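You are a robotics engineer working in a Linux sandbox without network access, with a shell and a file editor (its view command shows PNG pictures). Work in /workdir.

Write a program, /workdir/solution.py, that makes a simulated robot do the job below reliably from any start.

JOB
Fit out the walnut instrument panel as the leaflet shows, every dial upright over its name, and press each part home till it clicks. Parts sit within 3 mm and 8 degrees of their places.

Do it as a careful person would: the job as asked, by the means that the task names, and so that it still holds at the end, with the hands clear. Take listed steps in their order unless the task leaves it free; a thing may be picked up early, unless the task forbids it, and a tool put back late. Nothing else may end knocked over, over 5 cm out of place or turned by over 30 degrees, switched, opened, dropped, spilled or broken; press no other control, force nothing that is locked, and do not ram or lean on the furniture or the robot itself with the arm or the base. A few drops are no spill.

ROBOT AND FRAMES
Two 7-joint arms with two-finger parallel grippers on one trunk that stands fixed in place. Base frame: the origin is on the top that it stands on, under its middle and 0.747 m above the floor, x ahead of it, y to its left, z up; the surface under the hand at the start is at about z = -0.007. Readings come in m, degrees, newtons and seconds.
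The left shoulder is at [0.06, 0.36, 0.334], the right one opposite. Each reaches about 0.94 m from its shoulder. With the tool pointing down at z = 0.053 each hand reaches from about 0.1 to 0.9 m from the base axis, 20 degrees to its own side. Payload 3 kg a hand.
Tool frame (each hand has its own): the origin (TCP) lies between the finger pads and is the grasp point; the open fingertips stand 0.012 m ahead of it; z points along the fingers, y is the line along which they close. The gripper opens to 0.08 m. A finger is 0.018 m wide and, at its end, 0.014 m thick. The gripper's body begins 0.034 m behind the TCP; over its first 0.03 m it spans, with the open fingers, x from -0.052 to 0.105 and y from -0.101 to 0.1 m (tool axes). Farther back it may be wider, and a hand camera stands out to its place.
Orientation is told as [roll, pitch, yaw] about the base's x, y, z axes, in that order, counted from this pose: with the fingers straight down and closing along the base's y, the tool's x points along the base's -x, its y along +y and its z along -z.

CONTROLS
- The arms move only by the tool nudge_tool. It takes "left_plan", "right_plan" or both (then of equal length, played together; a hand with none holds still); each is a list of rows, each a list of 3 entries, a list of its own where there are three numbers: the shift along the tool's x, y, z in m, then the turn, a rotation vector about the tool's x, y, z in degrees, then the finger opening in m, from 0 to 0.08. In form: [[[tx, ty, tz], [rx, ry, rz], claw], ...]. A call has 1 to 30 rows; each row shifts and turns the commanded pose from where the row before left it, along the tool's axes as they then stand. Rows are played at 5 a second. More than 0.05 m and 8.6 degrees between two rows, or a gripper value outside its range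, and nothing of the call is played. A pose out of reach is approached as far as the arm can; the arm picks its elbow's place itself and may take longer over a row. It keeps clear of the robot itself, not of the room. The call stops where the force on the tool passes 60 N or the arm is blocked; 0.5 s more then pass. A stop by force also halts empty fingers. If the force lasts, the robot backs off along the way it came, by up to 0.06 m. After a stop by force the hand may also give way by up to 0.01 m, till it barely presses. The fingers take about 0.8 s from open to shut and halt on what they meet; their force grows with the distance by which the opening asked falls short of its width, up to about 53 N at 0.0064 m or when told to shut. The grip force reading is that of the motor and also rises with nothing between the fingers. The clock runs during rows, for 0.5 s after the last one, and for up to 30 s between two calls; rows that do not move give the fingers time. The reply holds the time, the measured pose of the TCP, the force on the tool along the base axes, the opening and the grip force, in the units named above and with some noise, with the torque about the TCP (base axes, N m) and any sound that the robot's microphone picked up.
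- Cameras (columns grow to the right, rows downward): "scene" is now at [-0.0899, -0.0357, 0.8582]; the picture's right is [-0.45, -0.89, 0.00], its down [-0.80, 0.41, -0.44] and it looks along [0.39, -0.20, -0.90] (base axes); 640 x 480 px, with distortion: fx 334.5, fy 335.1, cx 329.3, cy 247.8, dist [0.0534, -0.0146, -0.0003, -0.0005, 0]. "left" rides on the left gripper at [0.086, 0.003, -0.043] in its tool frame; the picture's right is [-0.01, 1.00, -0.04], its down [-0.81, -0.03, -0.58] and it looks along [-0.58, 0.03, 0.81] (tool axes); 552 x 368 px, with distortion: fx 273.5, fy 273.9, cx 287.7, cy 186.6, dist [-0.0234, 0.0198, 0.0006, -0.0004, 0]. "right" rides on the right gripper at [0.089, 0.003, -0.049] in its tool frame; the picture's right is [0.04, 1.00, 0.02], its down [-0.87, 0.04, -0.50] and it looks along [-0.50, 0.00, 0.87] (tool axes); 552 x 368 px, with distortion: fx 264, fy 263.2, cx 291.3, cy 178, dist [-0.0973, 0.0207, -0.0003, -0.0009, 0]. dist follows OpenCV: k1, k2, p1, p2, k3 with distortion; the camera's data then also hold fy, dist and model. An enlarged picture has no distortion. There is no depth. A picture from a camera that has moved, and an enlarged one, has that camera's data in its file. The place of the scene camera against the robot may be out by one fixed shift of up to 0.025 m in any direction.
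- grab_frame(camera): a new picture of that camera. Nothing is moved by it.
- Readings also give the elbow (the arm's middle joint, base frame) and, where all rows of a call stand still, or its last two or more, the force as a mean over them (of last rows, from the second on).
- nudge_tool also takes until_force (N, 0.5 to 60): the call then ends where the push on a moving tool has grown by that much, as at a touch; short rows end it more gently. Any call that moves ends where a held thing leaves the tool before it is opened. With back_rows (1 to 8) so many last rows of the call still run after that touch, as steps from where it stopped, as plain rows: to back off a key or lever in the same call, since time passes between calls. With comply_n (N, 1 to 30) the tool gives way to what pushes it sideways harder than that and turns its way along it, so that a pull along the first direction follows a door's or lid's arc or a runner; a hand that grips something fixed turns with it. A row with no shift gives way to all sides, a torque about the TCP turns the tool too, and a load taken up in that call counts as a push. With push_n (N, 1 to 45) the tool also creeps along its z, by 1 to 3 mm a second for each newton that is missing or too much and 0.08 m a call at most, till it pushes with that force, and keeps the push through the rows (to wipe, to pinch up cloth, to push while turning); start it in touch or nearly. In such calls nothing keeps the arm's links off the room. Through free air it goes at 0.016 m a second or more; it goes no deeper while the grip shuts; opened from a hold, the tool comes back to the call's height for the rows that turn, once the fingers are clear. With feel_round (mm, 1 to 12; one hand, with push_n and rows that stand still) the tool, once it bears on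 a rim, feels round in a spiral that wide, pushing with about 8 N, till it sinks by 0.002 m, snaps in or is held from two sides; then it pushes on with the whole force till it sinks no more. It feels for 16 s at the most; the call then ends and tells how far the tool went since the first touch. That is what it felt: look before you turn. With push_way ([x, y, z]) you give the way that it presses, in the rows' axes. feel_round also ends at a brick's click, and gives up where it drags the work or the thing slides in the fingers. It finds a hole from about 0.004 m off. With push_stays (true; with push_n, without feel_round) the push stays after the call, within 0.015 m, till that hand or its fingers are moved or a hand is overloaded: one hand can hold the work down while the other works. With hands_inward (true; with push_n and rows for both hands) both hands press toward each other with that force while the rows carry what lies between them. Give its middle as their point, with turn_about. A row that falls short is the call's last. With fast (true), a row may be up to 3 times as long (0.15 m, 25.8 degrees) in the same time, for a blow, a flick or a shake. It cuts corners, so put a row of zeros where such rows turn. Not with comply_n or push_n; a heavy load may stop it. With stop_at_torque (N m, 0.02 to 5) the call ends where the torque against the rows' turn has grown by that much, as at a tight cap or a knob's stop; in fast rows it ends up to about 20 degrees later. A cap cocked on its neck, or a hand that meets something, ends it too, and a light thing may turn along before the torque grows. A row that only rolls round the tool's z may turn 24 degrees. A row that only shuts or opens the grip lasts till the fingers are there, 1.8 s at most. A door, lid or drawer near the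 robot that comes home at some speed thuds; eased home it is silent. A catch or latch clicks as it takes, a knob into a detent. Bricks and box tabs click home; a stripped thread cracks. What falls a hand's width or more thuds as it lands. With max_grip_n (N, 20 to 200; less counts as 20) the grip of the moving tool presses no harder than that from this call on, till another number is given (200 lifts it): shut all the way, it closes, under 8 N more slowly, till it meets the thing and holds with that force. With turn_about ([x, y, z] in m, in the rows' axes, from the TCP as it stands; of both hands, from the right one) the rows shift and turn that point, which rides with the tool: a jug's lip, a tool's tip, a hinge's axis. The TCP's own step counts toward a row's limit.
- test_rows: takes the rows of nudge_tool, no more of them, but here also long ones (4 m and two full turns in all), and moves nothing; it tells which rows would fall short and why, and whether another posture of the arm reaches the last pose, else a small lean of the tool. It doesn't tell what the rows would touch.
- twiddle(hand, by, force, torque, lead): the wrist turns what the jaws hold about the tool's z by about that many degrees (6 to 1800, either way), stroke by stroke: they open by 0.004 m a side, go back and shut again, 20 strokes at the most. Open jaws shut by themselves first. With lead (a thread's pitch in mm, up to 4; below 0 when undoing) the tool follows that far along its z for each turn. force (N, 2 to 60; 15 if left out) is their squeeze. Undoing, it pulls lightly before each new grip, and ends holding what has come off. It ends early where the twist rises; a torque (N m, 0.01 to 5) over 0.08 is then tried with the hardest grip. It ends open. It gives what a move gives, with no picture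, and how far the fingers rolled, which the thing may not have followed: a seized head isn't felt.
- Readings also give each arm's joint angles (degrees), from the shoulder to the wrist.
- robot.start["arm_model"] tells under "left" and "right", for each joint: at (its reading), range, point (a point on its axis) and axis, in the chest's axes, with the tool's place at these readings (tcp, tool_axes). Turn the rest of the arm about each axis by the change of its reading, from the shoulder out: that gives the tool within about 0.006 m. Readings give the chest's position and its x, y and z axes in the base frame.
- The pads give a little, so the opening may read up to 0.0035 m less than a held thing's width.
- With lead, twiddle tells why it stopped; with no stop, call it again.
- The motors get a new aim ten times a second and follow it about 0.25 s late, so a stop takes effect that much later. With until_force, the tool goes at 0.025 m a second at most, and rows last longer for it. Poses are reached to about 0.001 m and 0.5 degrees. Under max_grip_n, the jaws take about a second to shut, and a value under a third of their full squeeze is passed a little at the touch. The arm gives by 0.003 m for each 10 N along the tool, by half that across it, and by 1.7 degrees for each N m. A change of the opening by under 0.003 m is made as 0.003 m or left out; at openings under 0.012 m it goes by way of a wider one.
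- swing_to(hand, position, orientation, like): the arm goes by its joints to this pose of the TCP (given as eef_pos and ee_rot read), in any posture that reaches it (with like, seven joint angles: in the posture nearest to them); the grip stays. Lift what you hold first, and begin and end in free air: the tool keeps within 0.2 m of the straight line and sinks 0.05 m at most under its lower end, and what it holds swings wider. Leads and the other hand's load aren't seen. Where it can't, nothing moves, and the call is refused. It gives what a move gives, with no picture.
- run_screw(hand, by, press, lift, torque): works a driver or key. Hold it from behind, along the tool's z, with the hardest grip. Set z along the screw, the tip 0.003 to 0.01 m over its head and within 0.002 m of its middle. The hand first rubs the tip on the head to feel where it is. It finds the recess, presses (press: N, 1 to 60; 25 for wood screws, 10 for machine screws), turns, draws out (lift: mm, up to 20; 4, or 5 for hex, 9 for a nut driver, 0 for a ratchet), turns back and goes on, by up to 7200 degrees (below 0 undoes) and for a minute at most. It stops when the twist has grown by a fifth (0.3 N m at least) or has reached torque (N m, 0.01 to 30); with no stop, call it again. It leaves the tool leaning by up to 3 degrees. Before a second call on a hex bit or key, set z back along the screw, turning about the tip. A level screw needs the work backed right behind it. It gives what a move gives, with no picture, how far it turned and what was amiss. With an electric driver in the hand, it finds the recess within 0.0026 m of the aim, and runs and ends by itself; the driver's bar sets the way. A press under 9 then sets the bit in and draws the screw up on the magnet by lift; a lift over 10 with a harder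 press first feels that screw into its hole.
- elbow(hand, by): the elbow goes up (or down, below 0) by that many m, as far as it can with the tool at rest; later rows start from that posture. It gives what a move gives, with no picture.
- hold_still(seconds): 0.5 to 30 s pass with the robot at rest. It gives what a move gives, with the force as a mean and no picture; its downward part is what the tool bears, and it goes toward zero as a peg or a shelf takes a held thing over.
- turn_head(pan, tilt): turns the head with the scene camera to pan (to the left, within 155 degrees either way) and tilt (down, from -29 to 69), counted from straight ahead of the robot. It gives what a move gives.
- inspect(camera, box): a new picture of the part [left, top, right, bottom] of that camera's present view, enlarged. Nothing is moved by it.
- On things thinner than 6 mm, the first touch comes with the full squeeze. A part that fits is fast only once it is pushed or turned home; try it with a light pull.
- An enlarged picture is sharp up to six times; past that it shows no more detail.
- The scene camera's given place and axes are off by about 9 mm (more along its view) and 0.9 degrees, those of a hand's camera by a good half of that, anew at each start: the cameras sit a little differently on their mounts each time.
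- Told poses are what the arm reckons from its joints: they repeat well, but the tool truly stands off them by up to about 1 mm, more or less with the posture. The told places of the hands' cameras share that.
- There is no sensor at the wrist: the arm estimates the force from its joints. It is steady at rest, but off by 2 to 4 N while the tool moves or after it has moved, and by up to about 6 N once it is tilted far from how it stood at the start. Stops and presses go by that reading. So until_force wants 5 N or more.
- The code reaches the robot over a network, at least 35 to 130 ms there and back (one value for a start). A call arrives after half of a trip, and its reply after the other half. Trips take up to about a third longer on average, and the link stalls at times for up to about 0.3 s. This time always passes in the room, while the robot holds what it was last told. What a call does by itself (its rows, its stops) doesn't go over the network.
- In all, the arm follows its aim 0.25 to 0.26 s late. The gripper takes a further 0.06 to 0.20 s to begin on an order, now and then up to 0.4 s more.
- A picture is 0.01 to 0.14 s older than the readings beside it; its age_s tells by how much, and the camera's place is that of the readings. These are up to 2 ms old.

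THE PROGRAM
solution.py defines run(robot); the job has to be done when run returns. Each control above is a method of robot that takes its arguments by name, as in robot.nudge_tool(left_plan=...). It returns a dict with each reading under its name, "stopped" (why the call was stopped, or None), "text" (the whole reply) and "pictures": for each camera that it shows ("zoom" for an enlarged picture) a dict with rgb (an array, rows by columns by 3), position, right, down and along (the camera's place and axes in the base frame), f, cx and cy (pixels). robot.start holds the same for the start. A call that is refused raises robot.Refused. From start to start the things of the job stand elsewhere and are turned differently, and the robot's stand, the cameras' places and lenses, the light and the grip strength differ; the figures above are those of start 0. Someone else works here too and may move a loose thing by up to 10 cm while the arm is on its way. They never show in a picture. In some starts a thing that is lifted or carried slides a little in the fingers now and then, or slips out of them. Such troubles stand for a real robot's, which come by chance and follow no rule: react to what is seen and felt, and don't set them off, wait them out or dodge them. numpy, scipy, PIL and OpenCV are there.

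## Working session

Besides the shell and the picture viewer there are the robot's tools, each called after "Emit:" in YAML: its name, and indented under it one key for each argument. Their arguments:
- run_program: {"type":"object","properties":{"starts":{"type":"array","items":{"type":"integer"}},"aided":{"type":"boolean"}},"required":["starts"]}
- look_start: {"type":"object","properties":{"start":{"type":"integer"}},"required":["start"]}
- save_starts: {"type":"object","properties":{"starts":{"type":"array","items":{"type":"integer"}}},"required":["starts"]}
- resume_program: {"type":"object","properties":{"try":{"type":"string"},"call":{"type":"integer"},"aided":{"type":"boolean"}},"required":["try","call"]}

Start 0 reads:
time: 0.0
left_eef_pos: [0.4849, -0.013, 0.3586]
left_ee_rot: [0.0, 0.0, 0.0]
left_contact_force: [0.0, 0.0, 0.0]
left_wrist_torque: [0.0, 0.0, 0.0]
left_grip_width: 0.08
left_grip_force: 0.0
left_joint angles: [35.2, 2.0, 6.2, 112.1, -0.2, 65.9, 41.5]
left_elbow: [0.131, 0.299, 0.6469]
right_eef_pos: [0.083, -0.7793, 0.3734]
right_ee_rot: [0.0, 0.0, 0.0]
right_contact_force: [0.0, 0.0, 0.0]
right_wrist_torque: [0.0, 0.0, 0.0]
right_grip_width: 0.08
right_grip_force: 0.2
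right_joint angles: [-84.5, -24.1, -2.1, 137.3, -0.9, 66.8, -86.1]
right_elbow: [0.052, -0.307, 0.656]
chest position: [-0.0001, -0.0001, 0.334]
chest axes: [[1.0, 0.0003, 0.0], [-0.0003, 1.0, 0.0], [0.0, 0.0, 1.0]]
head pan, tilt: [-27.0, 63.9]
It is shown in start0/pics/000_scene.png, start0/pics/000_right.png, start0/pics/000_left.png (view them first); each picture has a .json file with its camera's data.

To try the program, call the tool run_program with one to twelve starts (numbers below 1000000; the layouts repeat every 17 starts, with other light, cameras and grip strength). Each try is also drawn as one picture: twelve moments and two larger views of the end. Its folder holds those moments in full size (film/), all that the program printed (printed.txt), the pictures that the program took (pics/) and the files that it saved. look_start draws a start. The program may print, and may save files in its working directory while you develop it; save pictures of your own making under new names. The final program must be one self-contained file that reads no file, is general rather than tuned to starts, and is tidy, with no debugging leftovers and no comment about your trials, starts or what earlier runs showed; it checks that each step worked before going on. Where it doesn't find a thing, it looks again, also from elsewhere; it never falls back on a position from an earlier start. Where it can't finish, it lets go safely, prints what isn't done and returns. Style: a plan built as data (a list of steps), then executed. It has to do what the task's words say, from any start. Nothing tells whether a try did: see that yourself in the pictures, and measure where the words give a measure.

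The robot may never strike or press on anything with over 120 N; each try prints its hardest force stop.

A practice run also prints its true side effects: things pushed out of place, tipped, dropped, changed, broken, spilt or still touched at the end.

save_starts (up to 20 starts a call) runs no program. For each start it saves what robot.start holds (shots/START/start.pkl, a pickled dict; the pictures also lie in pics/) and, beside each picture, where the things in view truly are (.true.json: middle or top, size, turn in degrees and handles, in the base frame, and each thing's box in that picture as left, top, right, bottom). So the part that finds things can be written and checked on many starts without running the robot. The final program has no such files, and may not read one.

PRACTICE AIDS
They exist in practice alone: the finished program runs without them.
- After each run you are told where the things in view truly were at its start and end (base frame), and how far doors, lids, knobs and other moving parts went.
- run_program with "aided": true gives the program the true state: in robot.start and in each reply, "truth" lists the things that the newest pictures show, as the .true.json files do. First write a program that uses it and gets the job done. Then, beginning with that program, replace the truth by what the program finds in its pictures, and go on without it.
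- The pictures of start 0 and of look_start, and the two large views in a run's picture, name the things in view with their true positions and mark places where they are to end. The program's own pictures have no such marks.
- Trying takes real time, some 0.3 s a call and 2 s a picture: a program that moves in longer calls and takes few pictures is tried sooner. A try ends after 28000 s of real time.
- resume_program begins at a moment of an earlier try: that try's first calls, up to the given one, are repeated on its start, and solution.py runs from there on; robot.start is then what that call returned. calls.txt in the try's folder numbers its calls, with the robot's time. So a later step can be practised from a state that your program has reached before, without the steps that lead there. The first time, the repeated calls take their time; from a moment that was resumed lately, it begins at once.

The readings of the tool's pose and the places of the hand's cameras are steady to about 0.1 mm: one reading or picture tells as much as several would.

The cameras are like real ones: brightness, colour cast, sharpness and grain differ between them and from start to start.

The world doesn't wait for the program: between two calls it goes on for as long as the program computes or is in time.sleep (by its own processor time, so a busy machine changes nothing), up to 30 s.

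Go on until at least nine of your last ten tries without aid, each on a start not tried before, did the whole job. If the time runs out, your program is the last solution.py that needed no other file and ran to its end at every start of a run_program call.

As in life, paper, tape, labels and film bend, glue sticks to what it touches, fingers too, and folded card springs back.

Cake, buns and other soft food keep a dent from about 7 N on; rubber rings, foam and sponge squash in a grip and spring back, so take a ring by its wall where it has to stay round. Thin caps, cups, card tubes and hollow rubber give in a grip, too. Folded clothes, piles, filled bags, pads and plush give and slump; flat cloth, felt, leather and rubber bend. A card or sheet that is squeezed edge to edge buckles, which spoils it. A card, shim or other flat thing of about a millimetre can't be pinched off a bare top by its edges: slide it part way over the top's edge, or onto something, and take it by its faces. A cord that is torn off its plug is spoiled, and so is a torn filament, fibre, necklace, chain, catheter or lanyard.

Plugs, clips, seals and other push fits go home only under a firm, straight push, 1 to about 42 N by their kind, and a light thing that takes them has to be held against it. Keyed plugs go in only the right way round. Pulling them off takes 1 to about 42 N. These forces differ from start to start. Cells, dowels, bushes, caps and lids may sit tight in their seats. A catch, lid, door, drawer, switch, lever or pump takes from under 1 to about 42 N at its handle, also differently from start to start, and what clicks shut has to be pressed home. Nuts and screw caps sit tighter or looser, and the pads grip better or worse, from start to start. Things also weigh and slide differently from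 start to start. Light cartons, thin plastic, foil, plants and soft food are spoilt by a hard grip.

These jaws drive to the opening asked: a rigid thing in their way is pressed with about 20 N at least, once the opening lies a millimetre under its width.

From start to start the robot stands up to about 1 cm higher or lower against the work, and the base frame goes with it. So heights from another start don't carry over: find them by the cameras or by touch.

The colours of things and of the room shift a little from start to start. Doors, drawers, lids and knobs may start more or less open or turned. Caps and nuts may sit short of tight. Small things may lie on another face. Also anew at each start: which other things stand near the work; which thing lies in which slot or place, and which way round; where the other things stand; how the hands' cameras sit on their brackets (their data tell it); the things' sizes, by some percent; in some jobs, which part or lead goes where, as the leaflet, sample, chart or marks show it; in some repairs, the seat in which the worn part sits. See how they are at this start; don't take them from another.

```bash
cd /workdir; ls -laR . | head -50; cat start0/pics/*.json; nproc; free -g; python3 -c "import cv2, sys; print(cv2.__version__, sys.version)"
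```

```text
.:
total 16
drwxr-xr-x  4 agent agent 4096 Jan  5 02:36 .
drwxr-xr-x 22 root  root  4096 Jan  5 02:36 ..
drwxr-xr-x  2 agent agent 4096 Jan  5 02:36 pics
drwxr-xr-x  3 agent agent 4096 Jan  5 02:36 start0

./pics:
total 8
drwxr-xr-x 2 agent agent 4096 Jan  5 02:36 .
drwxr-xr-x 4 agent agent 4096 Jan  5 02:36 ..

./start0:
total 12
drwxr-xr-x 3 agent agent 4096 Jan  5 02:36 .
drwxr-xr-x 4 agent agent 4096 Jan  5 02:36 ..
drwxr-xr-x 2 agent agent 4096 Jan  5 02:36 pics

./start0/pics:
total 932
drwxr-xr-x 2 agent agent   4096 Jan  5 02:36 .
drwxr-xr-x 3 agent agent   4096 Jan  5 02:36 ..
-rw-r--r-- 1 agent agent    277 Jan  1  1970 000_left.json
-rw-r--r-- 1 agent agent 243860 Jan  1  1970 000_left.png
-rw-r--r-- 1 agent agent    281 Jan  1  1970 000_right.json
-rw-r--r-- 1 agent agent 287180 Jan  1  1970 000_right.png
-rw-r--r-- 1 agent agent    278 Jan  1  1970 000_scene.json
-rw-r--r-- 1 agent agent 394108 Jan  1  1970 000_scene.png
{"position": [0.398, -0.0096, 0.4026], "right": [0.0102, 0.9989, 0.0449], "down": [0.8149, -0.0344, 0.5786], "along": [0.5795, 0.0307, -0.8144], "f": 273.5, "cx": 287.7, "cy": 186.6, "fy": 273.9, "dist": [-0.0234, 0.0198, 0.0006, -0.0004, 0], "model": "radial", "age_s": 0.018}{"position": [-0.0059, -0.7759, 0.4219], "right": [-0.0357, 0.9991, -0.0216], "down": [0.8676, 0.0418, 0.4955], "along": [0.4959, -0.001, -0.8683], "f": 264.0, "cx": 291.3, "cy": 178.0, "fy": 263.2, "dist": [-0.0973, 0.0207, -0.0003, -0.0009, 0], "model": "radial", "age_s": 0.019}{"position": [-0.0899, -0.0357, 0.8582], "right": [-0.453, -0.8915, 0.0], "down": [-0.8009, 0.407, -0.4393], "along": [0.3916, -0.199, -0.8983], "f": 334.5, "cx": 329.3, "cy": 247.8, "fy": 335.1, "dist": [0.0534, -0.0146, -0.0003, -0.0005, 0], "model": "radial", "age_s": 0.039}2
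               total        used        free      shared  buff/cache   available
Mem:               3           0           3           0           0           3
Swap:              0           0           0
4.12.0 3.13.15 (main, Aug  5 2026, 12:25:43) [GCC 15.3.0]
```

View /workdir/start0/pics/000_scene.png

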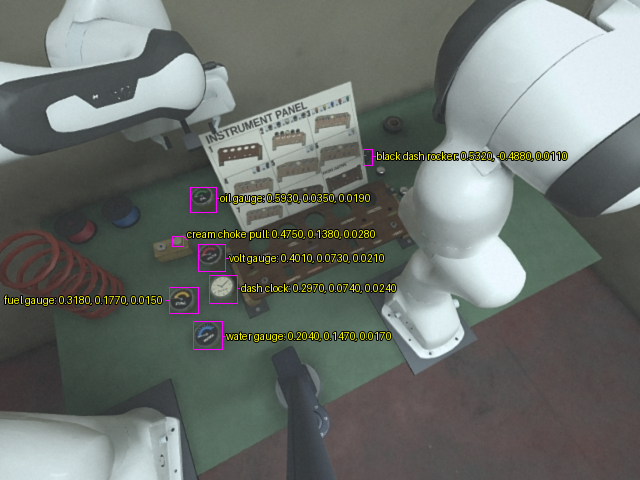

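View /workdir/start0/pics/000_left.png

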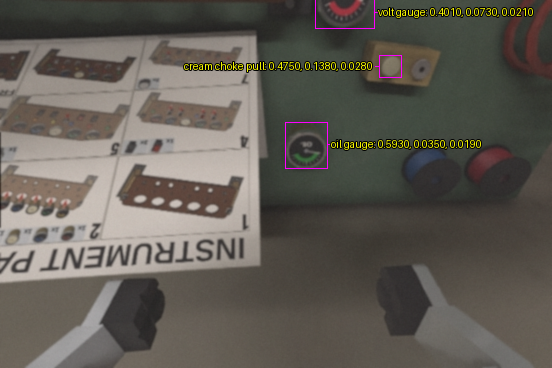

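View /workdir/start0/pics/000_right.png

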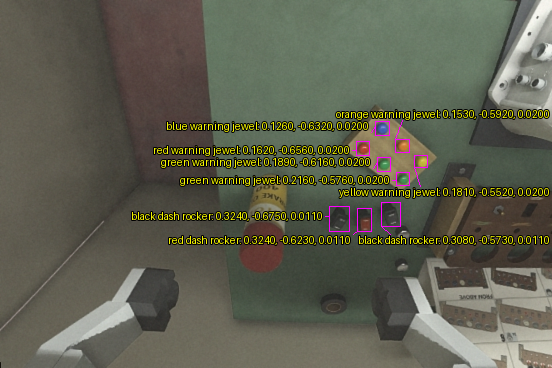

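Emit:
save_starts:
  starts: [0,1,2,3,4,5,6,7,8,9,10,11,12,13,14,15,16]

```text
shots/0: start.pkl, pics/000_scene.true.json, pics/000_right.true.json, pics/000_left.true.json
shots/1: start.pkl, pics/000_scene.true.json, pics/000_right.true.json, pics/000_left.true.json
shots/2: start.pkl, pics/000_scene.true.json, pics/000_right.true.json, pics/000_left.true.json
shots/3: start.pkl, pics/000_scene.true.json, pics/000_right.true.json, pics/000_left.true.json
shots/4: start.pkl, pics/000_scene.true.json, pics/000_right.true.json, pics/000_left.true.json
shots/5: start.pkl, pics/000_scene.true.json, pics/000_right.true.json, pics/000_left.true.json
shots/6: start.pkl, pics/000_scene.true.json, pics/000_right.true.json, pics/000_left.true.json
shots/7: start.pkl, pics/000_scene.true.json, pics/000_right.true.json, pics/000_left.true.json
shots/8: start.pkl, pics/000_scene.true.json, pics/000_right.true.json, pics/000_left.true.json
shots/9: start.pkl, pics/000_scene.true.json, pics/000_right.true.json, pics/000_left.true.json
shots/10: start.pkl, pics/000_scene.true.json, pics/000_right.true.json, pics/000_left.true.json
shots/11: start.pkl, pics/000_scene.true.json, pics/000_right.true.json, pics/000_left.true.json
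shots/12: start.pkl, pics/000_scene.true.json, pics/000_right.true.json, pics/000_left.true.json
shots/13: start.pkl, pics/000_scene.true.json, pics/000_right.true.json, pics/000_left.true.json
shots/14: start.pkl, pics/000_scene.true.json, pics/000_right.true.json, pics/000_left.true.json
shots/15: start.pkl, pics/000_scene.true.json, pics/000_right.true.json, pics/000_left.true.json
shots/16: start.pkl, pics/000_scene.true.json, pics/000_right.true.json, pics/000_left.true.json
```

```bash
cd /workdir; ls shots/0/pics; for c in scene left right; do echo $c; cat shots/0/pics/000_$c.true.json; echo; done; python3 -c "
import pickle
d=pickle.load(open('shots/0/start.pkl','rb'))
for k,v in d.items():
    if k!='pictures': print(k,v)
print({k:(v if k!='rgb' else v.shape) for k,v in d['pictures']['scene'].items()})
"
```

```text
000_left.json
000_left.png
000_left.true.json
000_right.json
000_right.png
000_right.true.json
000_scene.json
000_scene.png
000_scene.true.json
scene
{"time_s": 0.0, "things": [{"name": "cream choke pull", "centre": [0.475, 0.138, 0.028], "size": [0.024, 0.024, 0.052], "yaw": 159.0, "tilt": 0, "foot_top_z": [0.002, 0.054], "box": [172, 236, 183, 246]}, {"name": "fuel gauge", "centre": [0.318, 0.177, 0.015], "size": [0.063, 0.063, 0.043], "yaw": -110.0, "tilt": 0, "foot_top_z": [-0.007, 0.037], "box": [169, 287, 198, 313]}, {"name": "oil gauge", "centre": [0.593, 0.035, 0.019], "size": [0.063, 0.063, 0.052], "yaw": -87.0, "tilt": 0, "foot_top_z": [-0.007, 0.045], "box": [190, 187, 216, 212]}, {"name": "dash clock", "centre": [0.297, 0.074, 0.024], "size": [0.063, 0.063, 0.061], "yaw": -97.0, "tilt": 0, "foot_top_z": [-0.007, 0.054], "box": [209, 275, 237, 303]}, {"name": "water gauge", "centre": [0.204, 0.147, 0.017], "size": [0.063, 0.063, 0.048],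 "yaw": -79.0, "tilt": 0, "foot_top_z": [-0.007, 0.041], "box": [193, 321, 222, 349]}, {"name": "volt gauge", "centre": [0.401, 0.073, 0.021], "size": [0.063, 0.063, 0.056], "yaw": -81.0, "tilt": 0, "foot_top_z": [-0.007, 0.05], "box": [198, 244, 225, 271]}, {"name": "green warning jewel", "centre": [0.216, -0.576, 0.02], "size": [0.019, 0.019, 0.037], "yaw": 33.0, "tilt": 0, "foot_top_z": [0.002, 0.039]}, {"name": "red warning jewel", "centre": [0.162, -0.656, 0.02], "size": [0.019, 0.019, 0.037], "yaw": 128.0, "tilt": 0, "foot_top_z": [0.002, 0.039]}, {"name": "blue warning jewel", "centre": [0.126, -0.632, 0.02], "size": [0.019, 0.019, 0.037], "yaw": 149.0, "tilt": 0, "foot_top_z": [0.002, 0.039]}, {"name": "yellow warning jewel", "centre": [0.181, -0.552, 0.02], "size": [0.019, 0.019, 0.037], "yaw": 151.0, "tilt": 0, "foot_top_z": [0.002, 0.039]}, {"name": "orange warning jewel", "centre": [0.153, -0.592, 0.02], "size": [0.019, 0.019, 0.037], "yaw": 110.0, "tilt": 0, "foot_top_z": [0.002, 0.039]}, {"name": "green warning jewel", "centre": [0.189, -0.616, 0.02], "size": [0.019, 0.019, 0.037], "yaw": 2.0, "tilt": 0, "foot_top_z": [0.002, 0.039]}, {"name": "black dash rocker", "centre": [0.308, -0.573, 0.011], "size": [0.025, 0.037, 0.036], "yaw": -66.0, "tilt": 0, "foot_top_z": [-0.007, 0.029]}, {"name": "red dash rocker", "centre": [0.324, -0.623, 0.011], "size": [0.025, 0.037, 0.036], "yaw": 102.0, "tilt": 0, "foot_top_z": [-0.007, 0.029]}, {"name": "black dash rocker", "centre": [0.324, -0.675, 0.011], "size": [0.025, 0.037, 0.036], "yaw": 67.0, "tilt": 0, "foot_top_z": [-0.007, 0.029]}, {"name": "black dash rocker", "centre": [0.532, -0.488, 0.011], "size": [0.025, 0.037, 0.036], "yaw": -149.0, "tilt": 0, "foot_top_z": [-0.007, 0.029], "box": [363, 149, 372, 165]}]}
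left
{"time_s": 0.0, "things": [{"name": "cream choke pull", "centre": [0.475, 0.138, 0.028], "size": [0.024, 0.024, 0.052], "yaw": 159.0, "tilt": 0, "foot_top_z": [0.002, 0.054], "box": [379, 55, 401, 77]}, {"name": "fuel gauge", "centre": [0.318, 0.177, 0.015], "size": [0.063, 0.063, 0.043], "yaw": -110.0, "tilt": 0, "foot_top_z": [-0.007, 0.037]}, {"name": "oil gauge", "centre": [0.593, 0.035, 0.019], "size": [0.063, 0.063, 0.052], "yaw": -87.0, "tilt": 0, "foot_top_z": [-0.007, 0.045], "box": [285, 122, 327, 168]}, {"name": "dash clock", "centre": [0.297, 0.074, 0.024], "size": [0.063, 0.063, 0.061], "yaw": -97.0, "tilt": 0, "foot_top_z": [-0.007, 0.054]}, {"name": "water gauge", "centre": [0.204, 0.147, 0.017], "size": [0.063, 0.063, 0.048], "yaw": -79.0, "tilt": 0, "foot_top_z": [-0.007, 0.041]}, {"name": "volt gauge", "centre": [0.401, 0.073, 0.021], "size": [0.063, 0.063, 0.056], "yaw": -81.0, "tilt": 0, "foot_top_z": [-0.007, 0.05], "box": [315, -6, 374, 28]}, {"name": "green warning jewel", "centre": [0.216, -0.576, 0.02], "size": [0.019, 0.019, 0.037], "yaw": 33.0, "tilt": 0, "foot_top_z": [0.002, 0.039]}, {"name": "red warning jewel", "centre": [0.162, -0.656, 0.02], "size": [0.019, 0.019, 0.037], "yaw": 128.0, "tilt": 0, "foot_top_z": [0.002, 0.039]}, {"name": "blue warning jewel", "centre": [0.126, -0.632, 0.02], "size": [0.019, 0.019, 0.037], "yaw": 149.0, "tilt": 0, "foot_top_z": [0.002, 0.039]}, {"name": "yellow warning jewel", "centre": [0.181, -0.552, 0.02], "size": [0.019, 0.019, 0.037], "yaw": 151.0, "tilt": 0, "foot_top_z": [0.002, 0.039]}, {"name": "orange warning jewel", "centre": [0.153, -0.592, 0.02], "size": [0.019, 0.019, 0.037], "yaw": 110.0, "tilt": 0, "foot_top_z": [0.002, 0.039]}, {"name": "green warning jewel", "centre": [0.189, -0.616, 0.02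], "size": [0.019, 0.019, 0.037], "yaw": 2.0, "tilt": 0, "foot_top_z": [0.002, 0.039]}, {"name": "black dash rocker", "centre": [0.308, -0.573, 0.011], "size": [0.025, 0.037, 0.036], "yaw": -66.0, "tilt": 0, "foot_top_z": [-0.007, 0.029]}, {"name": "red dash rocker", "centre": [0.324, -0.623, 0.011], "size": [0.025, 0.037, 0.036], "yaw": 102.0, "tilt": 0, "foot_top_z": [-0.007, 0.029]}, {"name": "black dash rocker", "centre": [0.324, -0.675, 0.011], "size": [0.025, 0.037, 0.036], "yaw": 67.0, "tilt": 0, "foot_top_z": [-0.007, 0.029]}, {"name": "black dash rocker", "centre": [0.532, -0.488, 0.011], "size": [0.025, 0.037, 0.036], "yaw": -149.0, "tilt": 0, "foot_top_z": [-0.007, 0.029]}]}
right
{"time_s": 0.0, "things": [{"name": "cream choke pull", "centre": [0.475, 0.138, 0.028], "size": [0.024, 0.024, 0.052], "yaw": 159.0, "tilt": 0, "foot_top_z": [0.002, 0.054]}, {"name": "fuel gauge", "centre": [0.318, 0.177, 0.015], "size": [0.063, 0.063, 0.043], "yaw": -110.0, "tilt": 0, "foot_top_z": [-0.007, 0.037]}, {"name": "oil gauge", "centre": [0.593, 0.035, 0.019], "size": [0.063, 0.063, 0.052], "yaw": -87.0, "tilt": 0, "foot_top_z": [-0.007, 0.045]}, {"name": "dash clock", "centre": [0.297, 0.074, 0.024], "size": [0.063, 0.063, 0.061], "yaw": -97.0, "tilt": 0, "foot_top_z": [-0.007, 0.054]}, {"name": "water gauge", "centre": [0.204, 0.147, 0.017], "size": [0.063, 0.063, 0.048], "yaw": -79.0, "tilt": 0, "foot_top_z": [-0.007, 0.041]}, {"name": "volt gauge", "centre": [0.401, 0.073, 0.021], "size": [0.063, 0.063, 0.056], "yaw": -81.0, "tilt": 0, "foot_top_z": [-0.007, 0.05]}, {"name": "green warning jewel", "centre": [0.216, -0.576, 0.02], "size": [0.019, 0.019, 0.037], "yaw": 33.0, "tilt": 0, "foot_top_z": [0.002, 0.039], "box": [396, 172, 409, 185]}, {"name": "red warning jewel",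 "centre": [0.162, -0.656, 0.02], "size": [0.019, 0.019, 0.037], "yaw": 128.0, "tilt": 0, "foot_top_z": [0.002, 0.039], "box": [356, 141, 369, 155]}, {"name": "blue warning jewel", "centre": [0.126, -0.632, 0.02], "size": [0.019, 0.019, 0.037], "yaw": 149.0, "tilt": 0, "foot_top_z": [0.002, 0.039], "box": [375, 121, 389, 135]}, {"name": "yellow warning jewel", "centre": [0.181, -0.552, 0.02], "size": [0.019, 0.019, 0.037], "yaw": 151.0, "tilt": 0, "foot_top_z": [0.002, 0.039], "box": [414, 155, 427, 167]}, {"name": "orange warning jewel", "centre": [0.153, -0.592, 0.02], "size": [0.019, 0.019, 0.037], "yaw": 110.0, "tilt": 0, "foot_top_z": [0.002, 0.039], "box": [395, 139, 409, 152]}, {"name": "green warning jewel", "centre": [0.189, -0.616, 0.02], "size": [0.019, 0.019, 0.037], "yaw": 2.0, "tilt": 0, "foot_top_z": [0.002, 0.039], "box": [377, 157, 390, 171]}, {"name": "black dash rocker", "centre": [0.308, -0.573, 0.011], "size": [0.025, 0.037, 0.036], "yaw": -66.0, "tilt": 0, "foot_top_z": [-0.007, 0.029], "box": [381, 202, 400, 226]}, {"name": "red dash rocker", "centre": [0.324, -0.623, 0.011], "size": [0.025, 0.037, 0.036], "yaw": 102.0, "tilt": 0, "foot_top_z": [-0.007, 0.029], "box": [357, 208, 371, 231]}, {"name": "black dash rocker", "centre": [0.324, -0.675, 0.011], "size": [0.025, 0.037, 0.036], "yaw": 67.0, "tilt": 0, "foot_top_z": [-0.007, 0.029], "box": [329, 206, 349, 231]}, {"name": "black dash rocker", "centre": [0.532, -0.488, 0.011], "size": [0.025, 0.037, 0.036], "yaw": -149.0, "tilt": 0, "foot_top_z": [-0.007, 0.029]}]}
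stopped None
text time: 0.0
left_eef_pos: [0.4849, -0.013, 0.3586]
left_ee_rot: [0.0, 0.0, 0.0]
left_contact_force: [0.0, 0.0, 0.0]
left_wrist_torque: [0.0, 0.0, 0.0]
left_grip_width: 0.08
left_grip_force: 0.0
left_joint angles: [35.2, 2.0, 6.2, 112.1, -0.2, 65.9, 41.5]
left_elbow: [0.131, 0.299, 0.6469]
right_eef_pos: [0.083, -0.7793, 0.3734]
right_ee_rot: [0.0, 0.0, 0.0]
right_contact_force: [0.0, 0.0, 0.0]
right_wrist_torque: [0.0, 0.0, 0.0]
right_grip_width: 0.08
right_grip_force: 0.2
right_joint angles: [-84.5, -24.1, -2.1, 137.3, -0.9, 66.8, -86.1]
right_elbow: [0.052, -0.307, 0.656]
chest position: [-0.0001, -0.0001, 0.334]
chest axes: [[1.0, 0.0003, 0.0], [-0.0003, 1.0, 0.0], [0.0, 0.0, 1.0]]
head pan, tilt: [-27.0, 63.9]
time 0.0
left_eef_pos [0.4849, -0.013, 0.3586]
left_ee_rot [0.0, 0.0, 0.0]
left_contact_force [0.0, 0.0, 0.0]
left_wrist_torque [0.0, 0.0, 0.0]
left_grip_width 0.08
left_grip_force 0.0
left_joint angles [35.2, 2.0, 6.2, 112.1, -0.2, 65.9, 41.5]
left_elbow [0.131, 0.299, 0.6469]
right_eef_pos [0.083, -0.7793, 0.3734]
right_ee_rot [0.0, 0.0, 0.0]
right_contact_force [0.0, 0.0, 0.0]
right_wrist_torque [0.0, 0.0, 0.0]
right_grip_width 0.08
right_grip_force 0.2
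right_joint angles [-84.5, -24.1, -2.1, 137.3, -0.9, 66.8, -86.1]
right_elbow [0.052, -0.307, 0.656]
chest position [-0.0001, -0.0001, 0.334]
chest axes [[1.0, 0.0003, 0.0], [-0.0003, 1.0, 0.0], [0.0, 0.0, 1.0]]
head pan, tilt [-27.0, 63.9]
arm_model {'left': {'at': [35.17, 1.97, 6.19, 112.13, -0.22, 65.91, 41.47], 'range': [[-164.0, 164.0], [-99.0, 99.0], [-164.0, 164.0], [6.0, 174.0], [-164.0, 164.0], [-33.0, 179.0], [-209.0, 119.0]], 'point': [[0.06, 0.36, 0.0], [0.06, 0.36, 0.0], [0.0689, 0.3538, 0.3158], [0.1307, 0.2993, 0.313], [0.419, 0.0452, 0.2317], [0.419, 0.0452, 0.2317], [0.4849, -0.0131, 0.1247]], 'axis': [[0.0, 0.0, -1.0], [0.576, 0.8175, 0.0], [-0.028, 0.0198, -0.9994], [0.6608, 0.7506, -0.0037], [-0.6843, 0.6044, 0.4081], [0.6619, 0.7496, -0.0002], [0.0, 0.0003, 1.0]], 'slides': [False, False, False, False, False, False, False], 'tcp': [0.4849, -0.0132, 0.0247], 'tool_axes': [[-1.0, -0.0004, 0.0], [-0.0004, 1.0, -0.0003], [0.0, -0.0003, -1.0]]}, 'right': {'at': [-84.51, -24.07, -2.14, 137.31, -0.93, 66.78, -86.09], 'range': [[-164.0, 164.0], [-99.0, 99.0], [-164.0, 164.0], [6.0, 174.0], [-164.0, 164.0], [-33.0, 179.0], [-209.0, 119.0]], 'point': [[0.06, -0.36, 0.0], [0.06, -0.36, 0.0], [0.0477, -0.2317, 0.2886], [0.0518, -0.3069, 0.3222], [0.0767, -0.6915, 0.2464], [0.0767, -0.6915, 0.2464], [0.0827, -0.7793, 0.1393]], 'axis': [[0.0, 0.0, 1.0], [0.9954, 0.0956, 0.0], [-0.039, 0.4059, 0.9131], [0.998, 0.0617, 0.0152], [0.0627, -0.9166, -0.3948], [0.9977, 0.0681, 0.0002], [0.0002, 0.0005, -1.0]], 'slides': [False, False, False, False, False, False, False], 'tcp': [0.0828, -0.7792, 0.0393], 'tool_axes': [[-1.0, 0.0001, -0.0002], [0.0001, 1.0, 0.0005], [0.0002, 0.0005, -1.0]]}}
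{'position': array([-0.0899, -0.0357,  0.8582]), 'right': array([-0.453 , -0.8915,  0.    ]), 'down': array([-0.8009,  0.407 , -0.4393]), 'along': array([ 0.3916, -0.199 , -0.8983]), 'f': 334.5, 'cx': 329.3, 'cy': 247.8, 'fy': 335.1, 'dist': array([ 0.0534, -0.0146, -0.0003, -0.0005,  0.    ]), 'model': 'radial', 'age_s': 0.039, 'rgb': (480, 640, 3)}
```

```bash
cd /workdir; mkdir -p v; python3 -c "
import cv2,numpy as np
ims=[cv2.imread(f'shots/{i}/pics/000_scene.png') for i in range(17)]
for i,im in enumerate(ims): cv2.putText(im,str(i),(10,460),0,1,(0,255,255),2)
for k in range(3):
    s=ims[6*k:6*k+6]
    while len(s)<6: s.append(s[0]*0)
    cv2.imwrite(f'v/sc{k}.png',np.vstack([np.hstack(s[:3]),np.hstack(s[3:])]))
"
```

```text
(no output)
```

View /workdir/v/sc0.png

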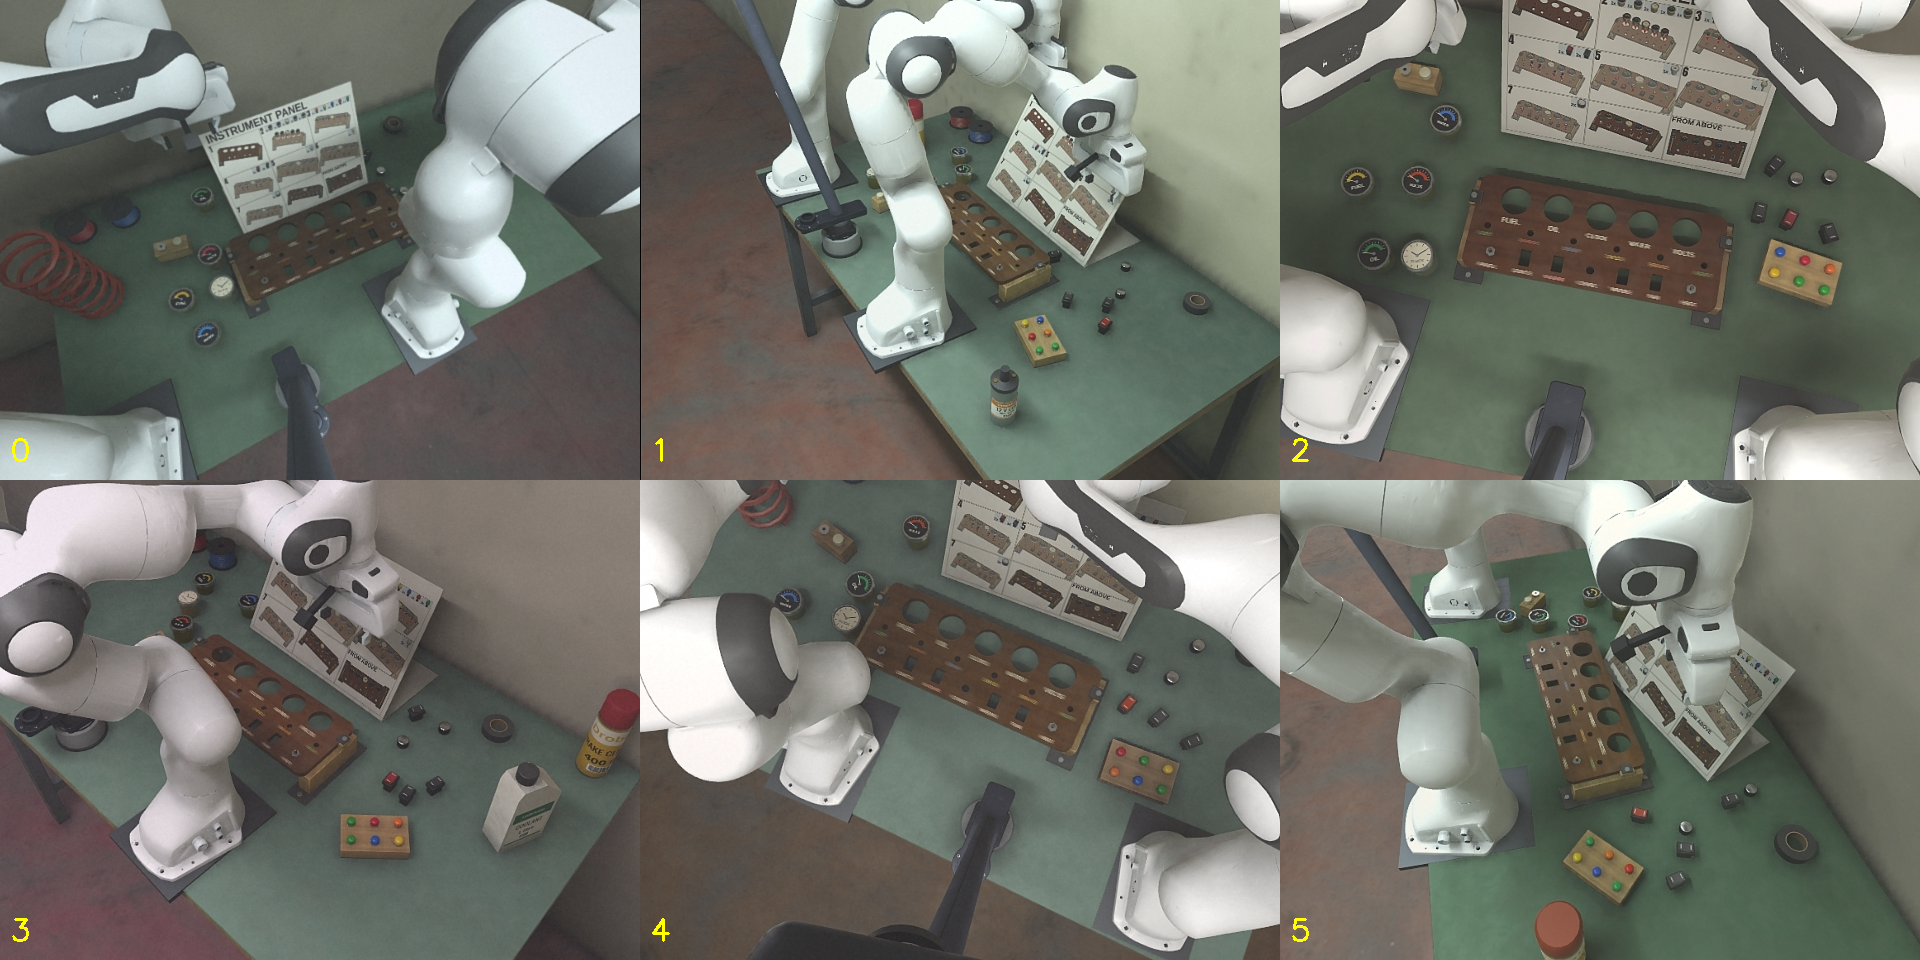

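View /workdir/v/sc1.png

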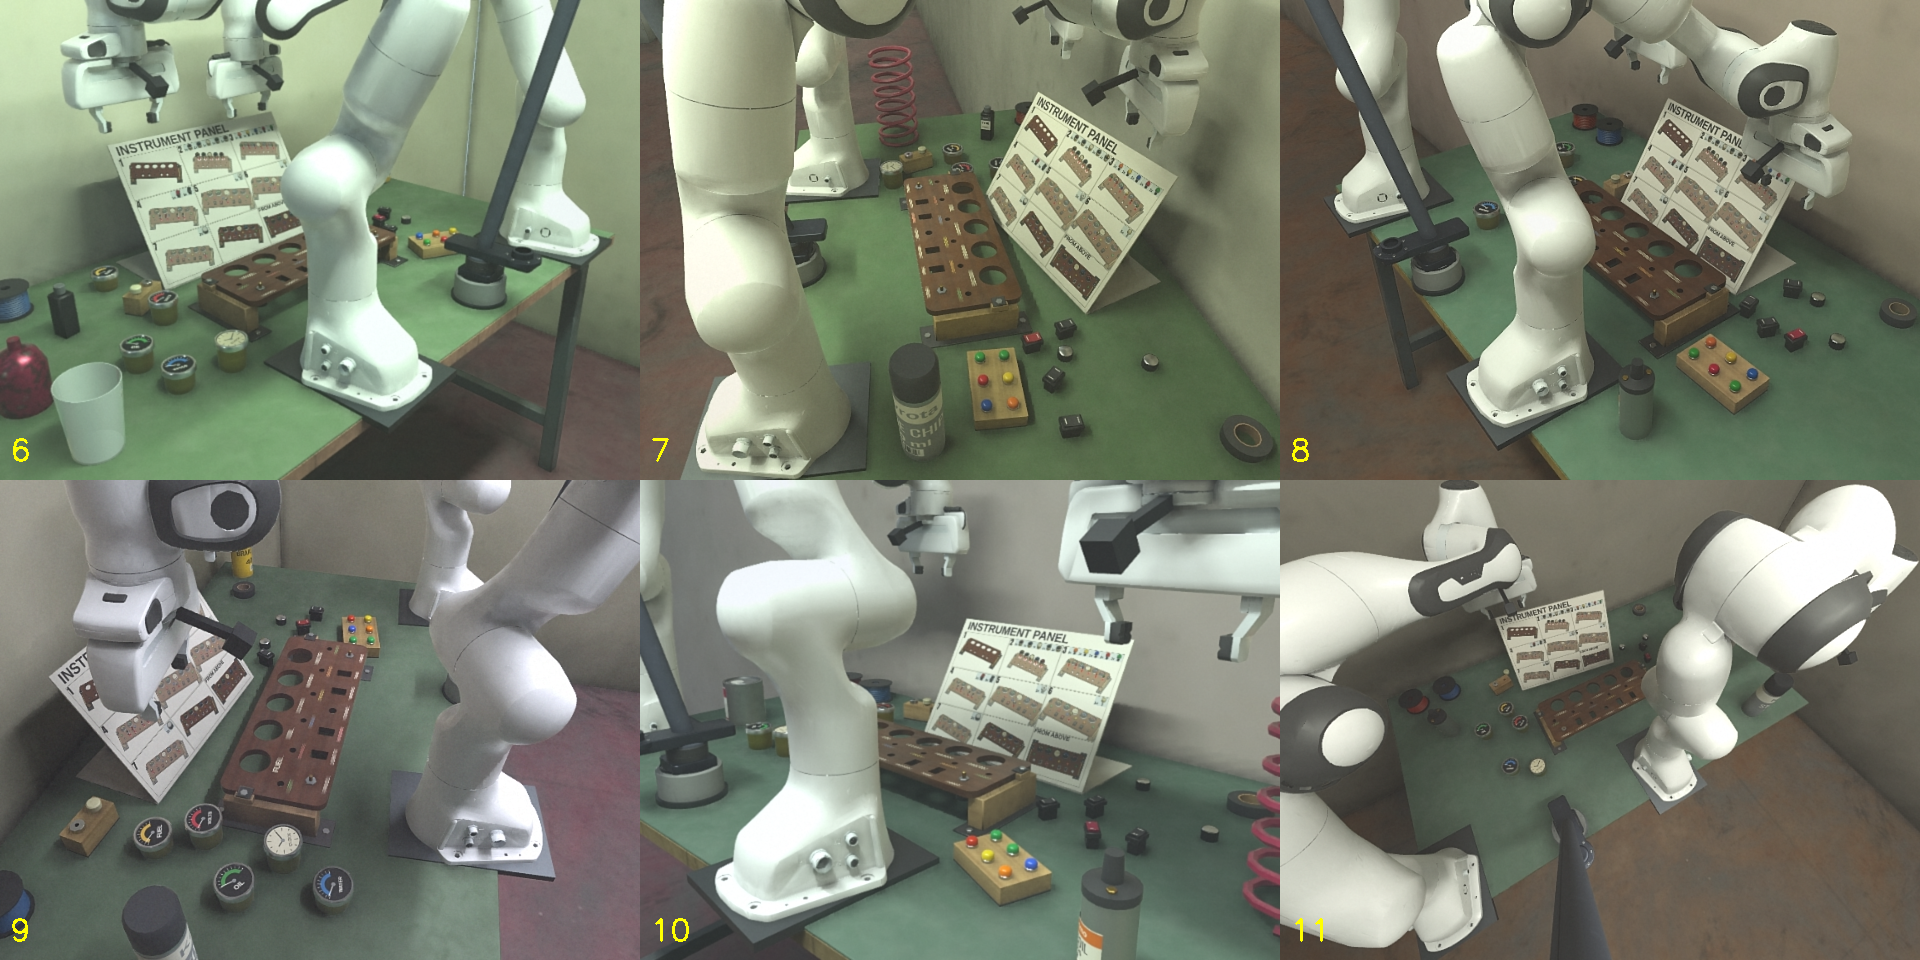

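View /workdir/v/sc2.png

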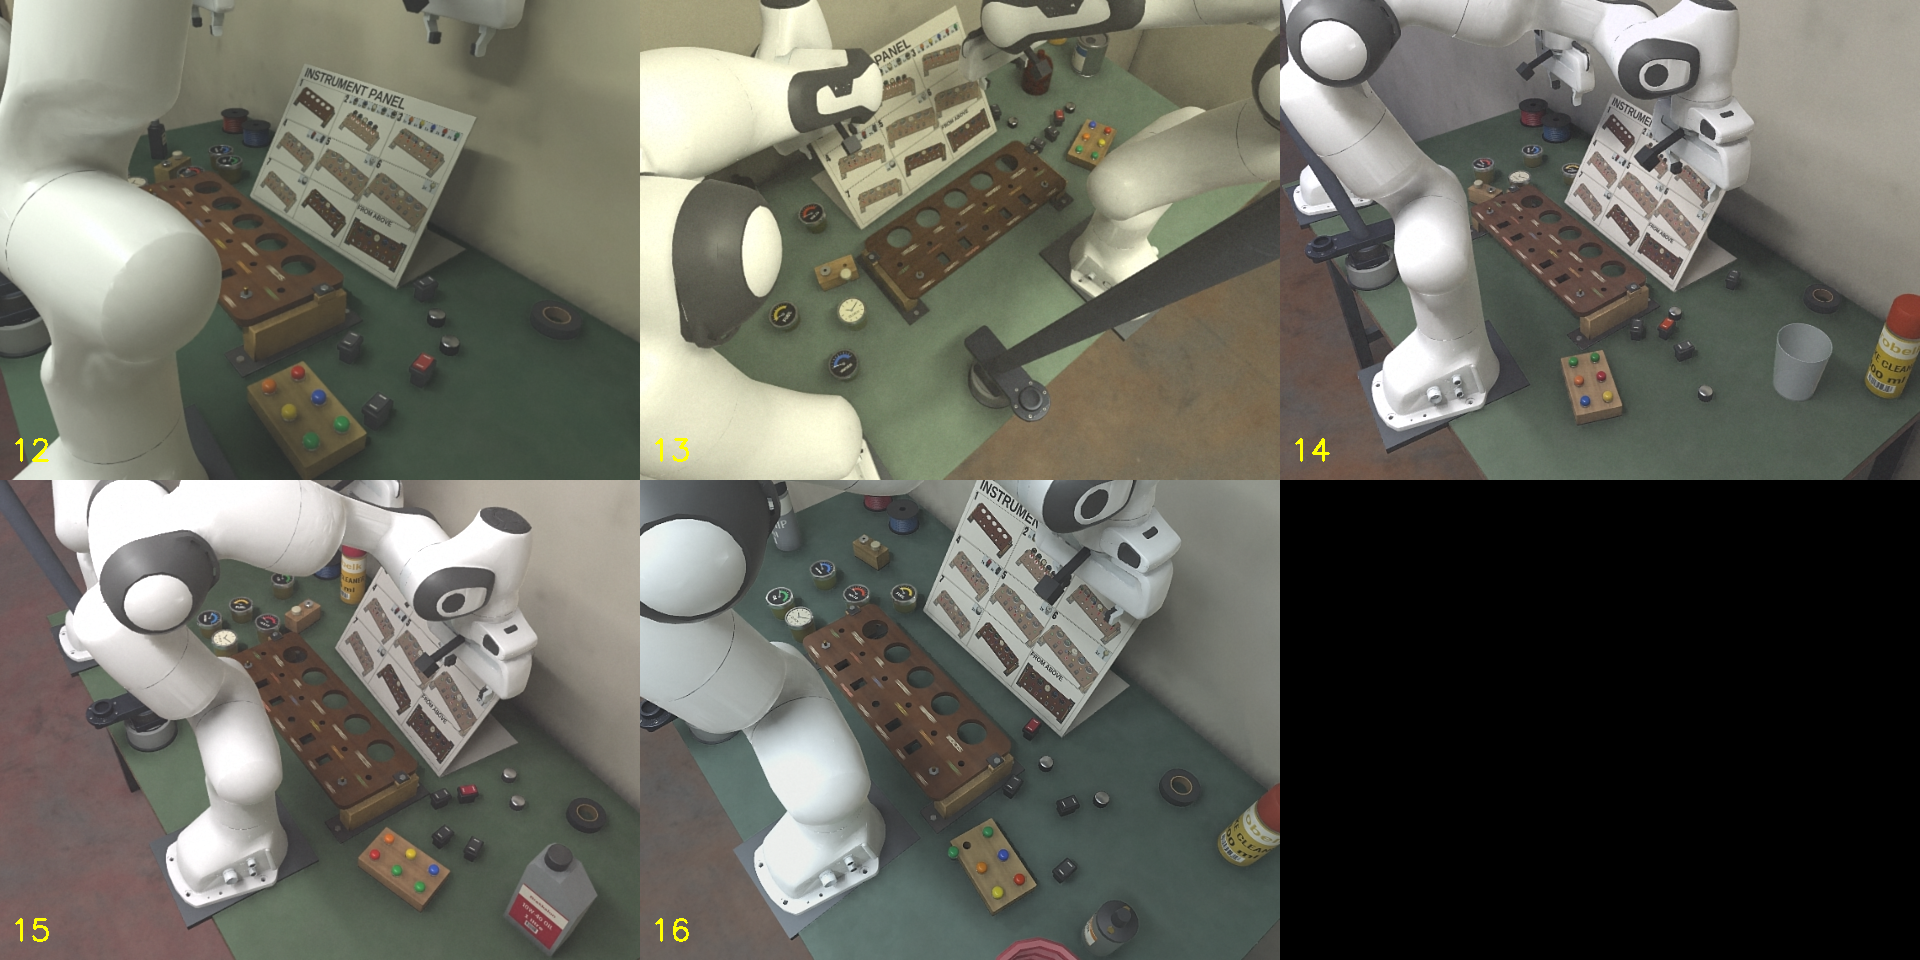

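```bash
cd /workdir; python3 -c "
import pickle,json,numpy as np
for i in range(17):
    d=pickle.load(open(f'shots/{i}/start.pkl','rb'))
    s=d['pictures']['scene']
    print(i,d['left_eef_pos'],d['left_ee_rot'],d['right_eef_pos'],d['right_ee_rot'],s['position'],s['f'],d['head pan, tilt'],d['pictures']['left']['f'],d['pictures']['right']['f'],d['arm_model']['left']['point'][0],d['chest position'])
for i in range(17):
    T={}
    for c in ['scene','left','right']:
        for t in json.load(open(f'shots/{i}/pics/000_{c}.true.json'))['things']:
            T[(t['name'],tuple(t['centre']))]=t
    print(i,len(T))
    if i in (1,2):
      for t in T.values(): print('   ',t)
"
```

```text
0 [0.4849, -0.013, 0.3586] [0.0, 0.0, 0.0] [0.083, -0.7793, 0.3734] [0.0, 0.0, 0.0] [-0.0899 -0.0357  0.8582] 334.5 [-27.0, 63.9] 273.5 264.0 [0.06, 0.36, 0.0] [-0.0001, -0.0001, 0.334]Traceback (most recent call last):
  File "<string>", line 6, in <module>
    print(i,d['left_eef_pos'],d['left_ee_rot'],d['right_eef_pos'],d['right_ee_rot'],s['position'],s['f'],d['head pan, tilt'],d['pictures']['left']['f'],d['pictures']['right']['f'],d['arm_model']['left']['point'][0],d['chest position'])
                                                                                                         ~^^^^^^^^^^^^^^^^^^
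KeyError: 'head pan, tilt'
```

```bash
cd /workdir; python3 -c "
import pickle,json,numpy as np
for i in range(17):
    d=pickle.load(open(f'shots/{i}/start.pkl','rb'))
    s=d['pictures']['scene']
    print(i,d['left_eef_pos'],d['right_eef_pos'],s['position'],s['f'],d.get('head pan, tilt'),d['pictures']['left']['f'],d['pictures']['right']['f'],d['arm_model']['left']['point'][0],d['chest position'][2], d['pictures']['left']['rgb'].shape, d['left_ee_rot']+d['right_ee_rot']==[0]*6)
for i in range(17):
    T={}
    for c in ['scene','left','right']:
        for t in json.load(open(f'shots/{i}/pics/000_{c}.true.json'))['things']:
            T[(t['name'],tuple(t['centre']))]=t
    print(i,len(T),end='; ')
    if i in (2,16):
      for t in T.values(): print('   ',*[v for k,v in t.items() if k!='box'])
"
```

```text
0 [0.4849, -0.013, 0.3586] [0.083, -0.7793, 0.3734] [-0.0899 -0.0357  0.8582] 334.5 [-27.0, 63.9] 273.5 264.0 [0.06, 0.36, 0.0] 0.334 (368, 552, 3) True
1 [0.6344, 0.0179, 0.3415] [0.4899, -0.4448, 0.2827] [-0.4094 -1.3589  1.1148] 654.2 None 287.1 247.2 [0.06, 0.36, 0.0] 0.3341 (368, 552, 3) False
2 [0.4465, 0.3233, 0.3123] [0.5364, -0.1485, 0.3607] [ 0.036  -0.0347  1.0681] 654.2 None 259.6 258.5 [0.06, 0.36, 0.0] 0.3341 (368, 552, 3) False
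3 [0.553, -0.0852, 0.3175] [0.3605, -0.4265, 0.3427] [-0.2844 -0.9951  1.0817] 654.2 None 253.5 281.8 [0.06, 0.36, 0.0] 0.3338 (368, 552, 3) False
4 [0.382, 0.576, 0.3368] [0.4797, 0.0728, 0.3772] [-0.0418 -0.0064  1.0971] 540.0 None 274.3 268.9 [0.06, 0.36, 0.0] 0.334 (368, 552, 3) False
5 [0.583, 0.089, 0.3205] [0.422, -0.3676, 0.352] [ 0.2123 -0.8371  0.8549] 462.4 None 258.3 281.5 [0.06, 0.36, 0.0] 0.334 (368, 552, 3) False
6 [0.4437, 0.4689, 0.3752] [0.5634, 0.0888, 0.3198] [-0.5284  1.0896  0.6074] 641.3 None 284.1 277.0 [0.06, 0.36, 0.0] 0.3341 (368, 552, 3) False
7 [0.5984, 0.2865, 0.3387] [0.6355, -0.1058, 0.326] [ 0.2818 -0.8082  0.7005] 500.7 None 293.9 234.5 [0.06, 0.36, 0.0] 0.3341 (368, 552, 3) True
8 [0.5115, -0.0475, 0.3462] [0.4728, -0.4778, 0.2796] [-0.3682 -1.1101  0.8816] 674.0 None 283.3 261.5 [0.06, 0.36, 0.0] 0.334 (368, 552, 3) False
9 [0.4489, 0.5051, 0.3673] [0.5171, 0.0571, 0.3343] [0.2302 0.9387 0.7354] 524.1 None 262.3 280.0 [0.06, 0.36, 0.0] 0.3339 (368, 552, 3) False
10 [0.5507, 0.0237, 0.3483] [0.1103, -0.7769, 0.3457] [-0.3173 -1.0055  0.4065] 602.3 None 302.8 242.4 [0.06, 0.36, 0.0] 0.334 (368, 552, 3) False
11 [0.5592, -0.106, 0.3544] [0.0693, -0.7795, 0.2875] [-0.0866 -0.0399  0.8621] 260.4 [-28.6, 61.2] 291.7 287.1 [0.06, 0.36, 0.0] 0.3341 (368, 552, 3) False
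12 [0.4358, 0.2842, 0.3569] [0.6744, -0.1337, 0.3793] [ 0.0108 -0.7756  0.5551] 546.3 None 284.7 274.5 [0.06, 0.36, 0.0] 0.334 (368, 552, 3) False
13 [0.485, 0.0156, 0.273] [0.4006, -0.3284, 0.3059] [-0.1338  0.2337  0.9492] 486.3 None 241.9 280.8 [0.06, 0.36, 0.0] 0.334 (368, 552, 3) False
14 [0.4853, 0.0012, 0.3112] [0.4517, -0.4938, 0.364] [-0.1294 -1.1907  0.9286] 654.2 None 285.6 301.7 [0.06, 0.36, 0.0] 0.334 (368, 552, 3) False
15 [0.5579, 0.0452, 0.331] [0.4445, -0.4351, 0.3195] [-0.1645 -0.9754  1.0544] 647.7 None 247.0 274.1 [0.06, 0.36, 0.0] 0.334 (368, 552, 3) True
16 [0.6412, 0.131, 0.3603] [0.4939, -0.4335, 0.3403] [-0.0149 -0.7352  0.8804] 535.2 None 285.5 251.1 [0.06, 0.36, 0.0] 0.3339 (368, 552, 3) False
0 16; 1 16; 2 16;     cream choke pull [0.537, 0.379, 0.027] [0.021, 0.021, 0.045] 19.0 0 [0.005, 0.049]
    fuel gauge [0.318, 0.433, 0.016] [0.054, 0.054, 0.037] -60.0 0 [-0.003, 0.035]
    oil gauge [0.204, 0.362, 0.02] [0.054, 0.054, 0.045] -64.0 0 [-0.003, 0.042]
    dash clock [0.216, 0.291, 0.023] [0.054, 0.054, 0.052] -72.0 0 [-0.003, 0.049]
    water gauge [0.463, 0.321, 0.018] [0.054, 0.054, 0.041] -100.0 0 [-0.003, 0.038]
    volt gauge [0.34, 0.331, 0.021] [0.054, 0.054, 0.048] -87.0 0 [-0.003, 0.046]
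    green warning jewel [0.325, -0.323, 0.021] [0.017, 0.017, 0.032] -152.0 0 [0.005, 0.036]
    red warning jewel [0.362, -0.327, 0.021] [0.017, 0.017, 0.032] 54.0 0 [0.005, 0.036]
    blue warning jewel [0.367, -0.285, 0.021] [0.017, 0.017, 0.032] 19.0 0 [0.005, 0.036]
    yellow warning jewel [0.33, -0.281, 0.021] [0.017, 0.017, 0.032] -29.0 0 [0.005, 0.036]
    orange warning jewel [0.358, -0.368, 0.021] [0.017, 0.017, 0.032] -35.0 0 [0.005, 0.036]
    green warning jewel [0.321, -0.364, 0.021] [0.017, 0.017, 0.032] -143.0 0 [0.005, 0.036]
    black dash rocker [0.431, -0.242, 0.013] [0.021, 0.032, 0.031] -91.0 0 [-0.003, 0.028]
    red dash rocker [0.431, -0.293, 0.013] [0.021, 0.032, 0.031] -107.0 0 [-0.003, 0.028]
    black dash rocker [0.422, -0.362, 0.013] [0.021, 0.032, 0.031] -61.0 0 [-0.003, 0.028]
    black dash rocker [0.522, -0.253, 0.013] [0.021, 0.032, 0.031] -118.0 0 [-0.003, 0.028]
3 16; 4 16; 5 16; 6 16; 7 16; 8 16; 9 16; 10 16; 11 16; 12 16; 13 16; 14 16; 15 16; 16 16;     cream choke pull [0.514, 0.173, 0.032] [0.023, 0.023, 0.05] -15.0 0 [0.007, 0.057]
    fuel gauge [0.476, 0.014, 0.02] [0.06, 0.06, 0.041] -83.0 0 [-0.001, 0.04]
    oil gauge [0.254, 0.173, 0.024] [0.06, 0.06, 0.05] -105.0 0 [-0.001, 0.048]
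    dash clock [0.252, 0.085, 0.028] [0.06, 0.06, 0.058] -83.0 0 [-0.001, 0.057]
    water gauge [0.378, 0.194, 0.022] [0.06, 0.06, 0.045] -91.0 0 [-0.001, 0.044]
    volt gauge [0.387, 0.068, 0.026] [0.06, 0.06, 0.054] -75.0 0 [-0.001, 0.053]
    green warning jewel [0.243, -0.526, 0.025] [0.019, 0.019, 0.035] 6.0 0 [0.007, 0.042]
    red warning jewel [0.228, -0.618, 0.025] [0.019, 0.019, 0.035] 110.0 0 [0.007, 0.042]
    blue warning jewel [0.236, -0.572, 0.025] [0.019, 0.019, 0.035] -130.0 0 [0.007, 0.042]
    yellow warning jewel [0.187, -0.611, 0.025] [0.019, 0.019, 0.035] 125.0 0 [0.007, 0.042]
    orange warning jewel [0.195, -0.565, 0.025] [0.019, 0.019, 0.035] 55.0 0 [0.007, 0.042]
    green warning jewel [0.177, -0.515, 0.025] [0.019, 0.019, 0.035] -167.0 0 [0.007, 0.042]
    black dash rocker [0.34, -0.485, 0.016] [0.024, 0.035, 0.034] -78.0 0 [-0.001, 0.033]
    red dash rocker [0.452, -0.42, 0.016] [0.024, 0.035, 0.034] -79.0 0 [-0.001, 0.033]
    black dash rocker [0.299, -0.652, 0.016] [0.024, 0.035, 0.034] -91.0 0 [-0.001, 0.033]
    black dash rocker [0.388, -0.575, 0.016] [0.024, 0.035, 0.034] -110.0 0 [-0.001, 0.033]
```

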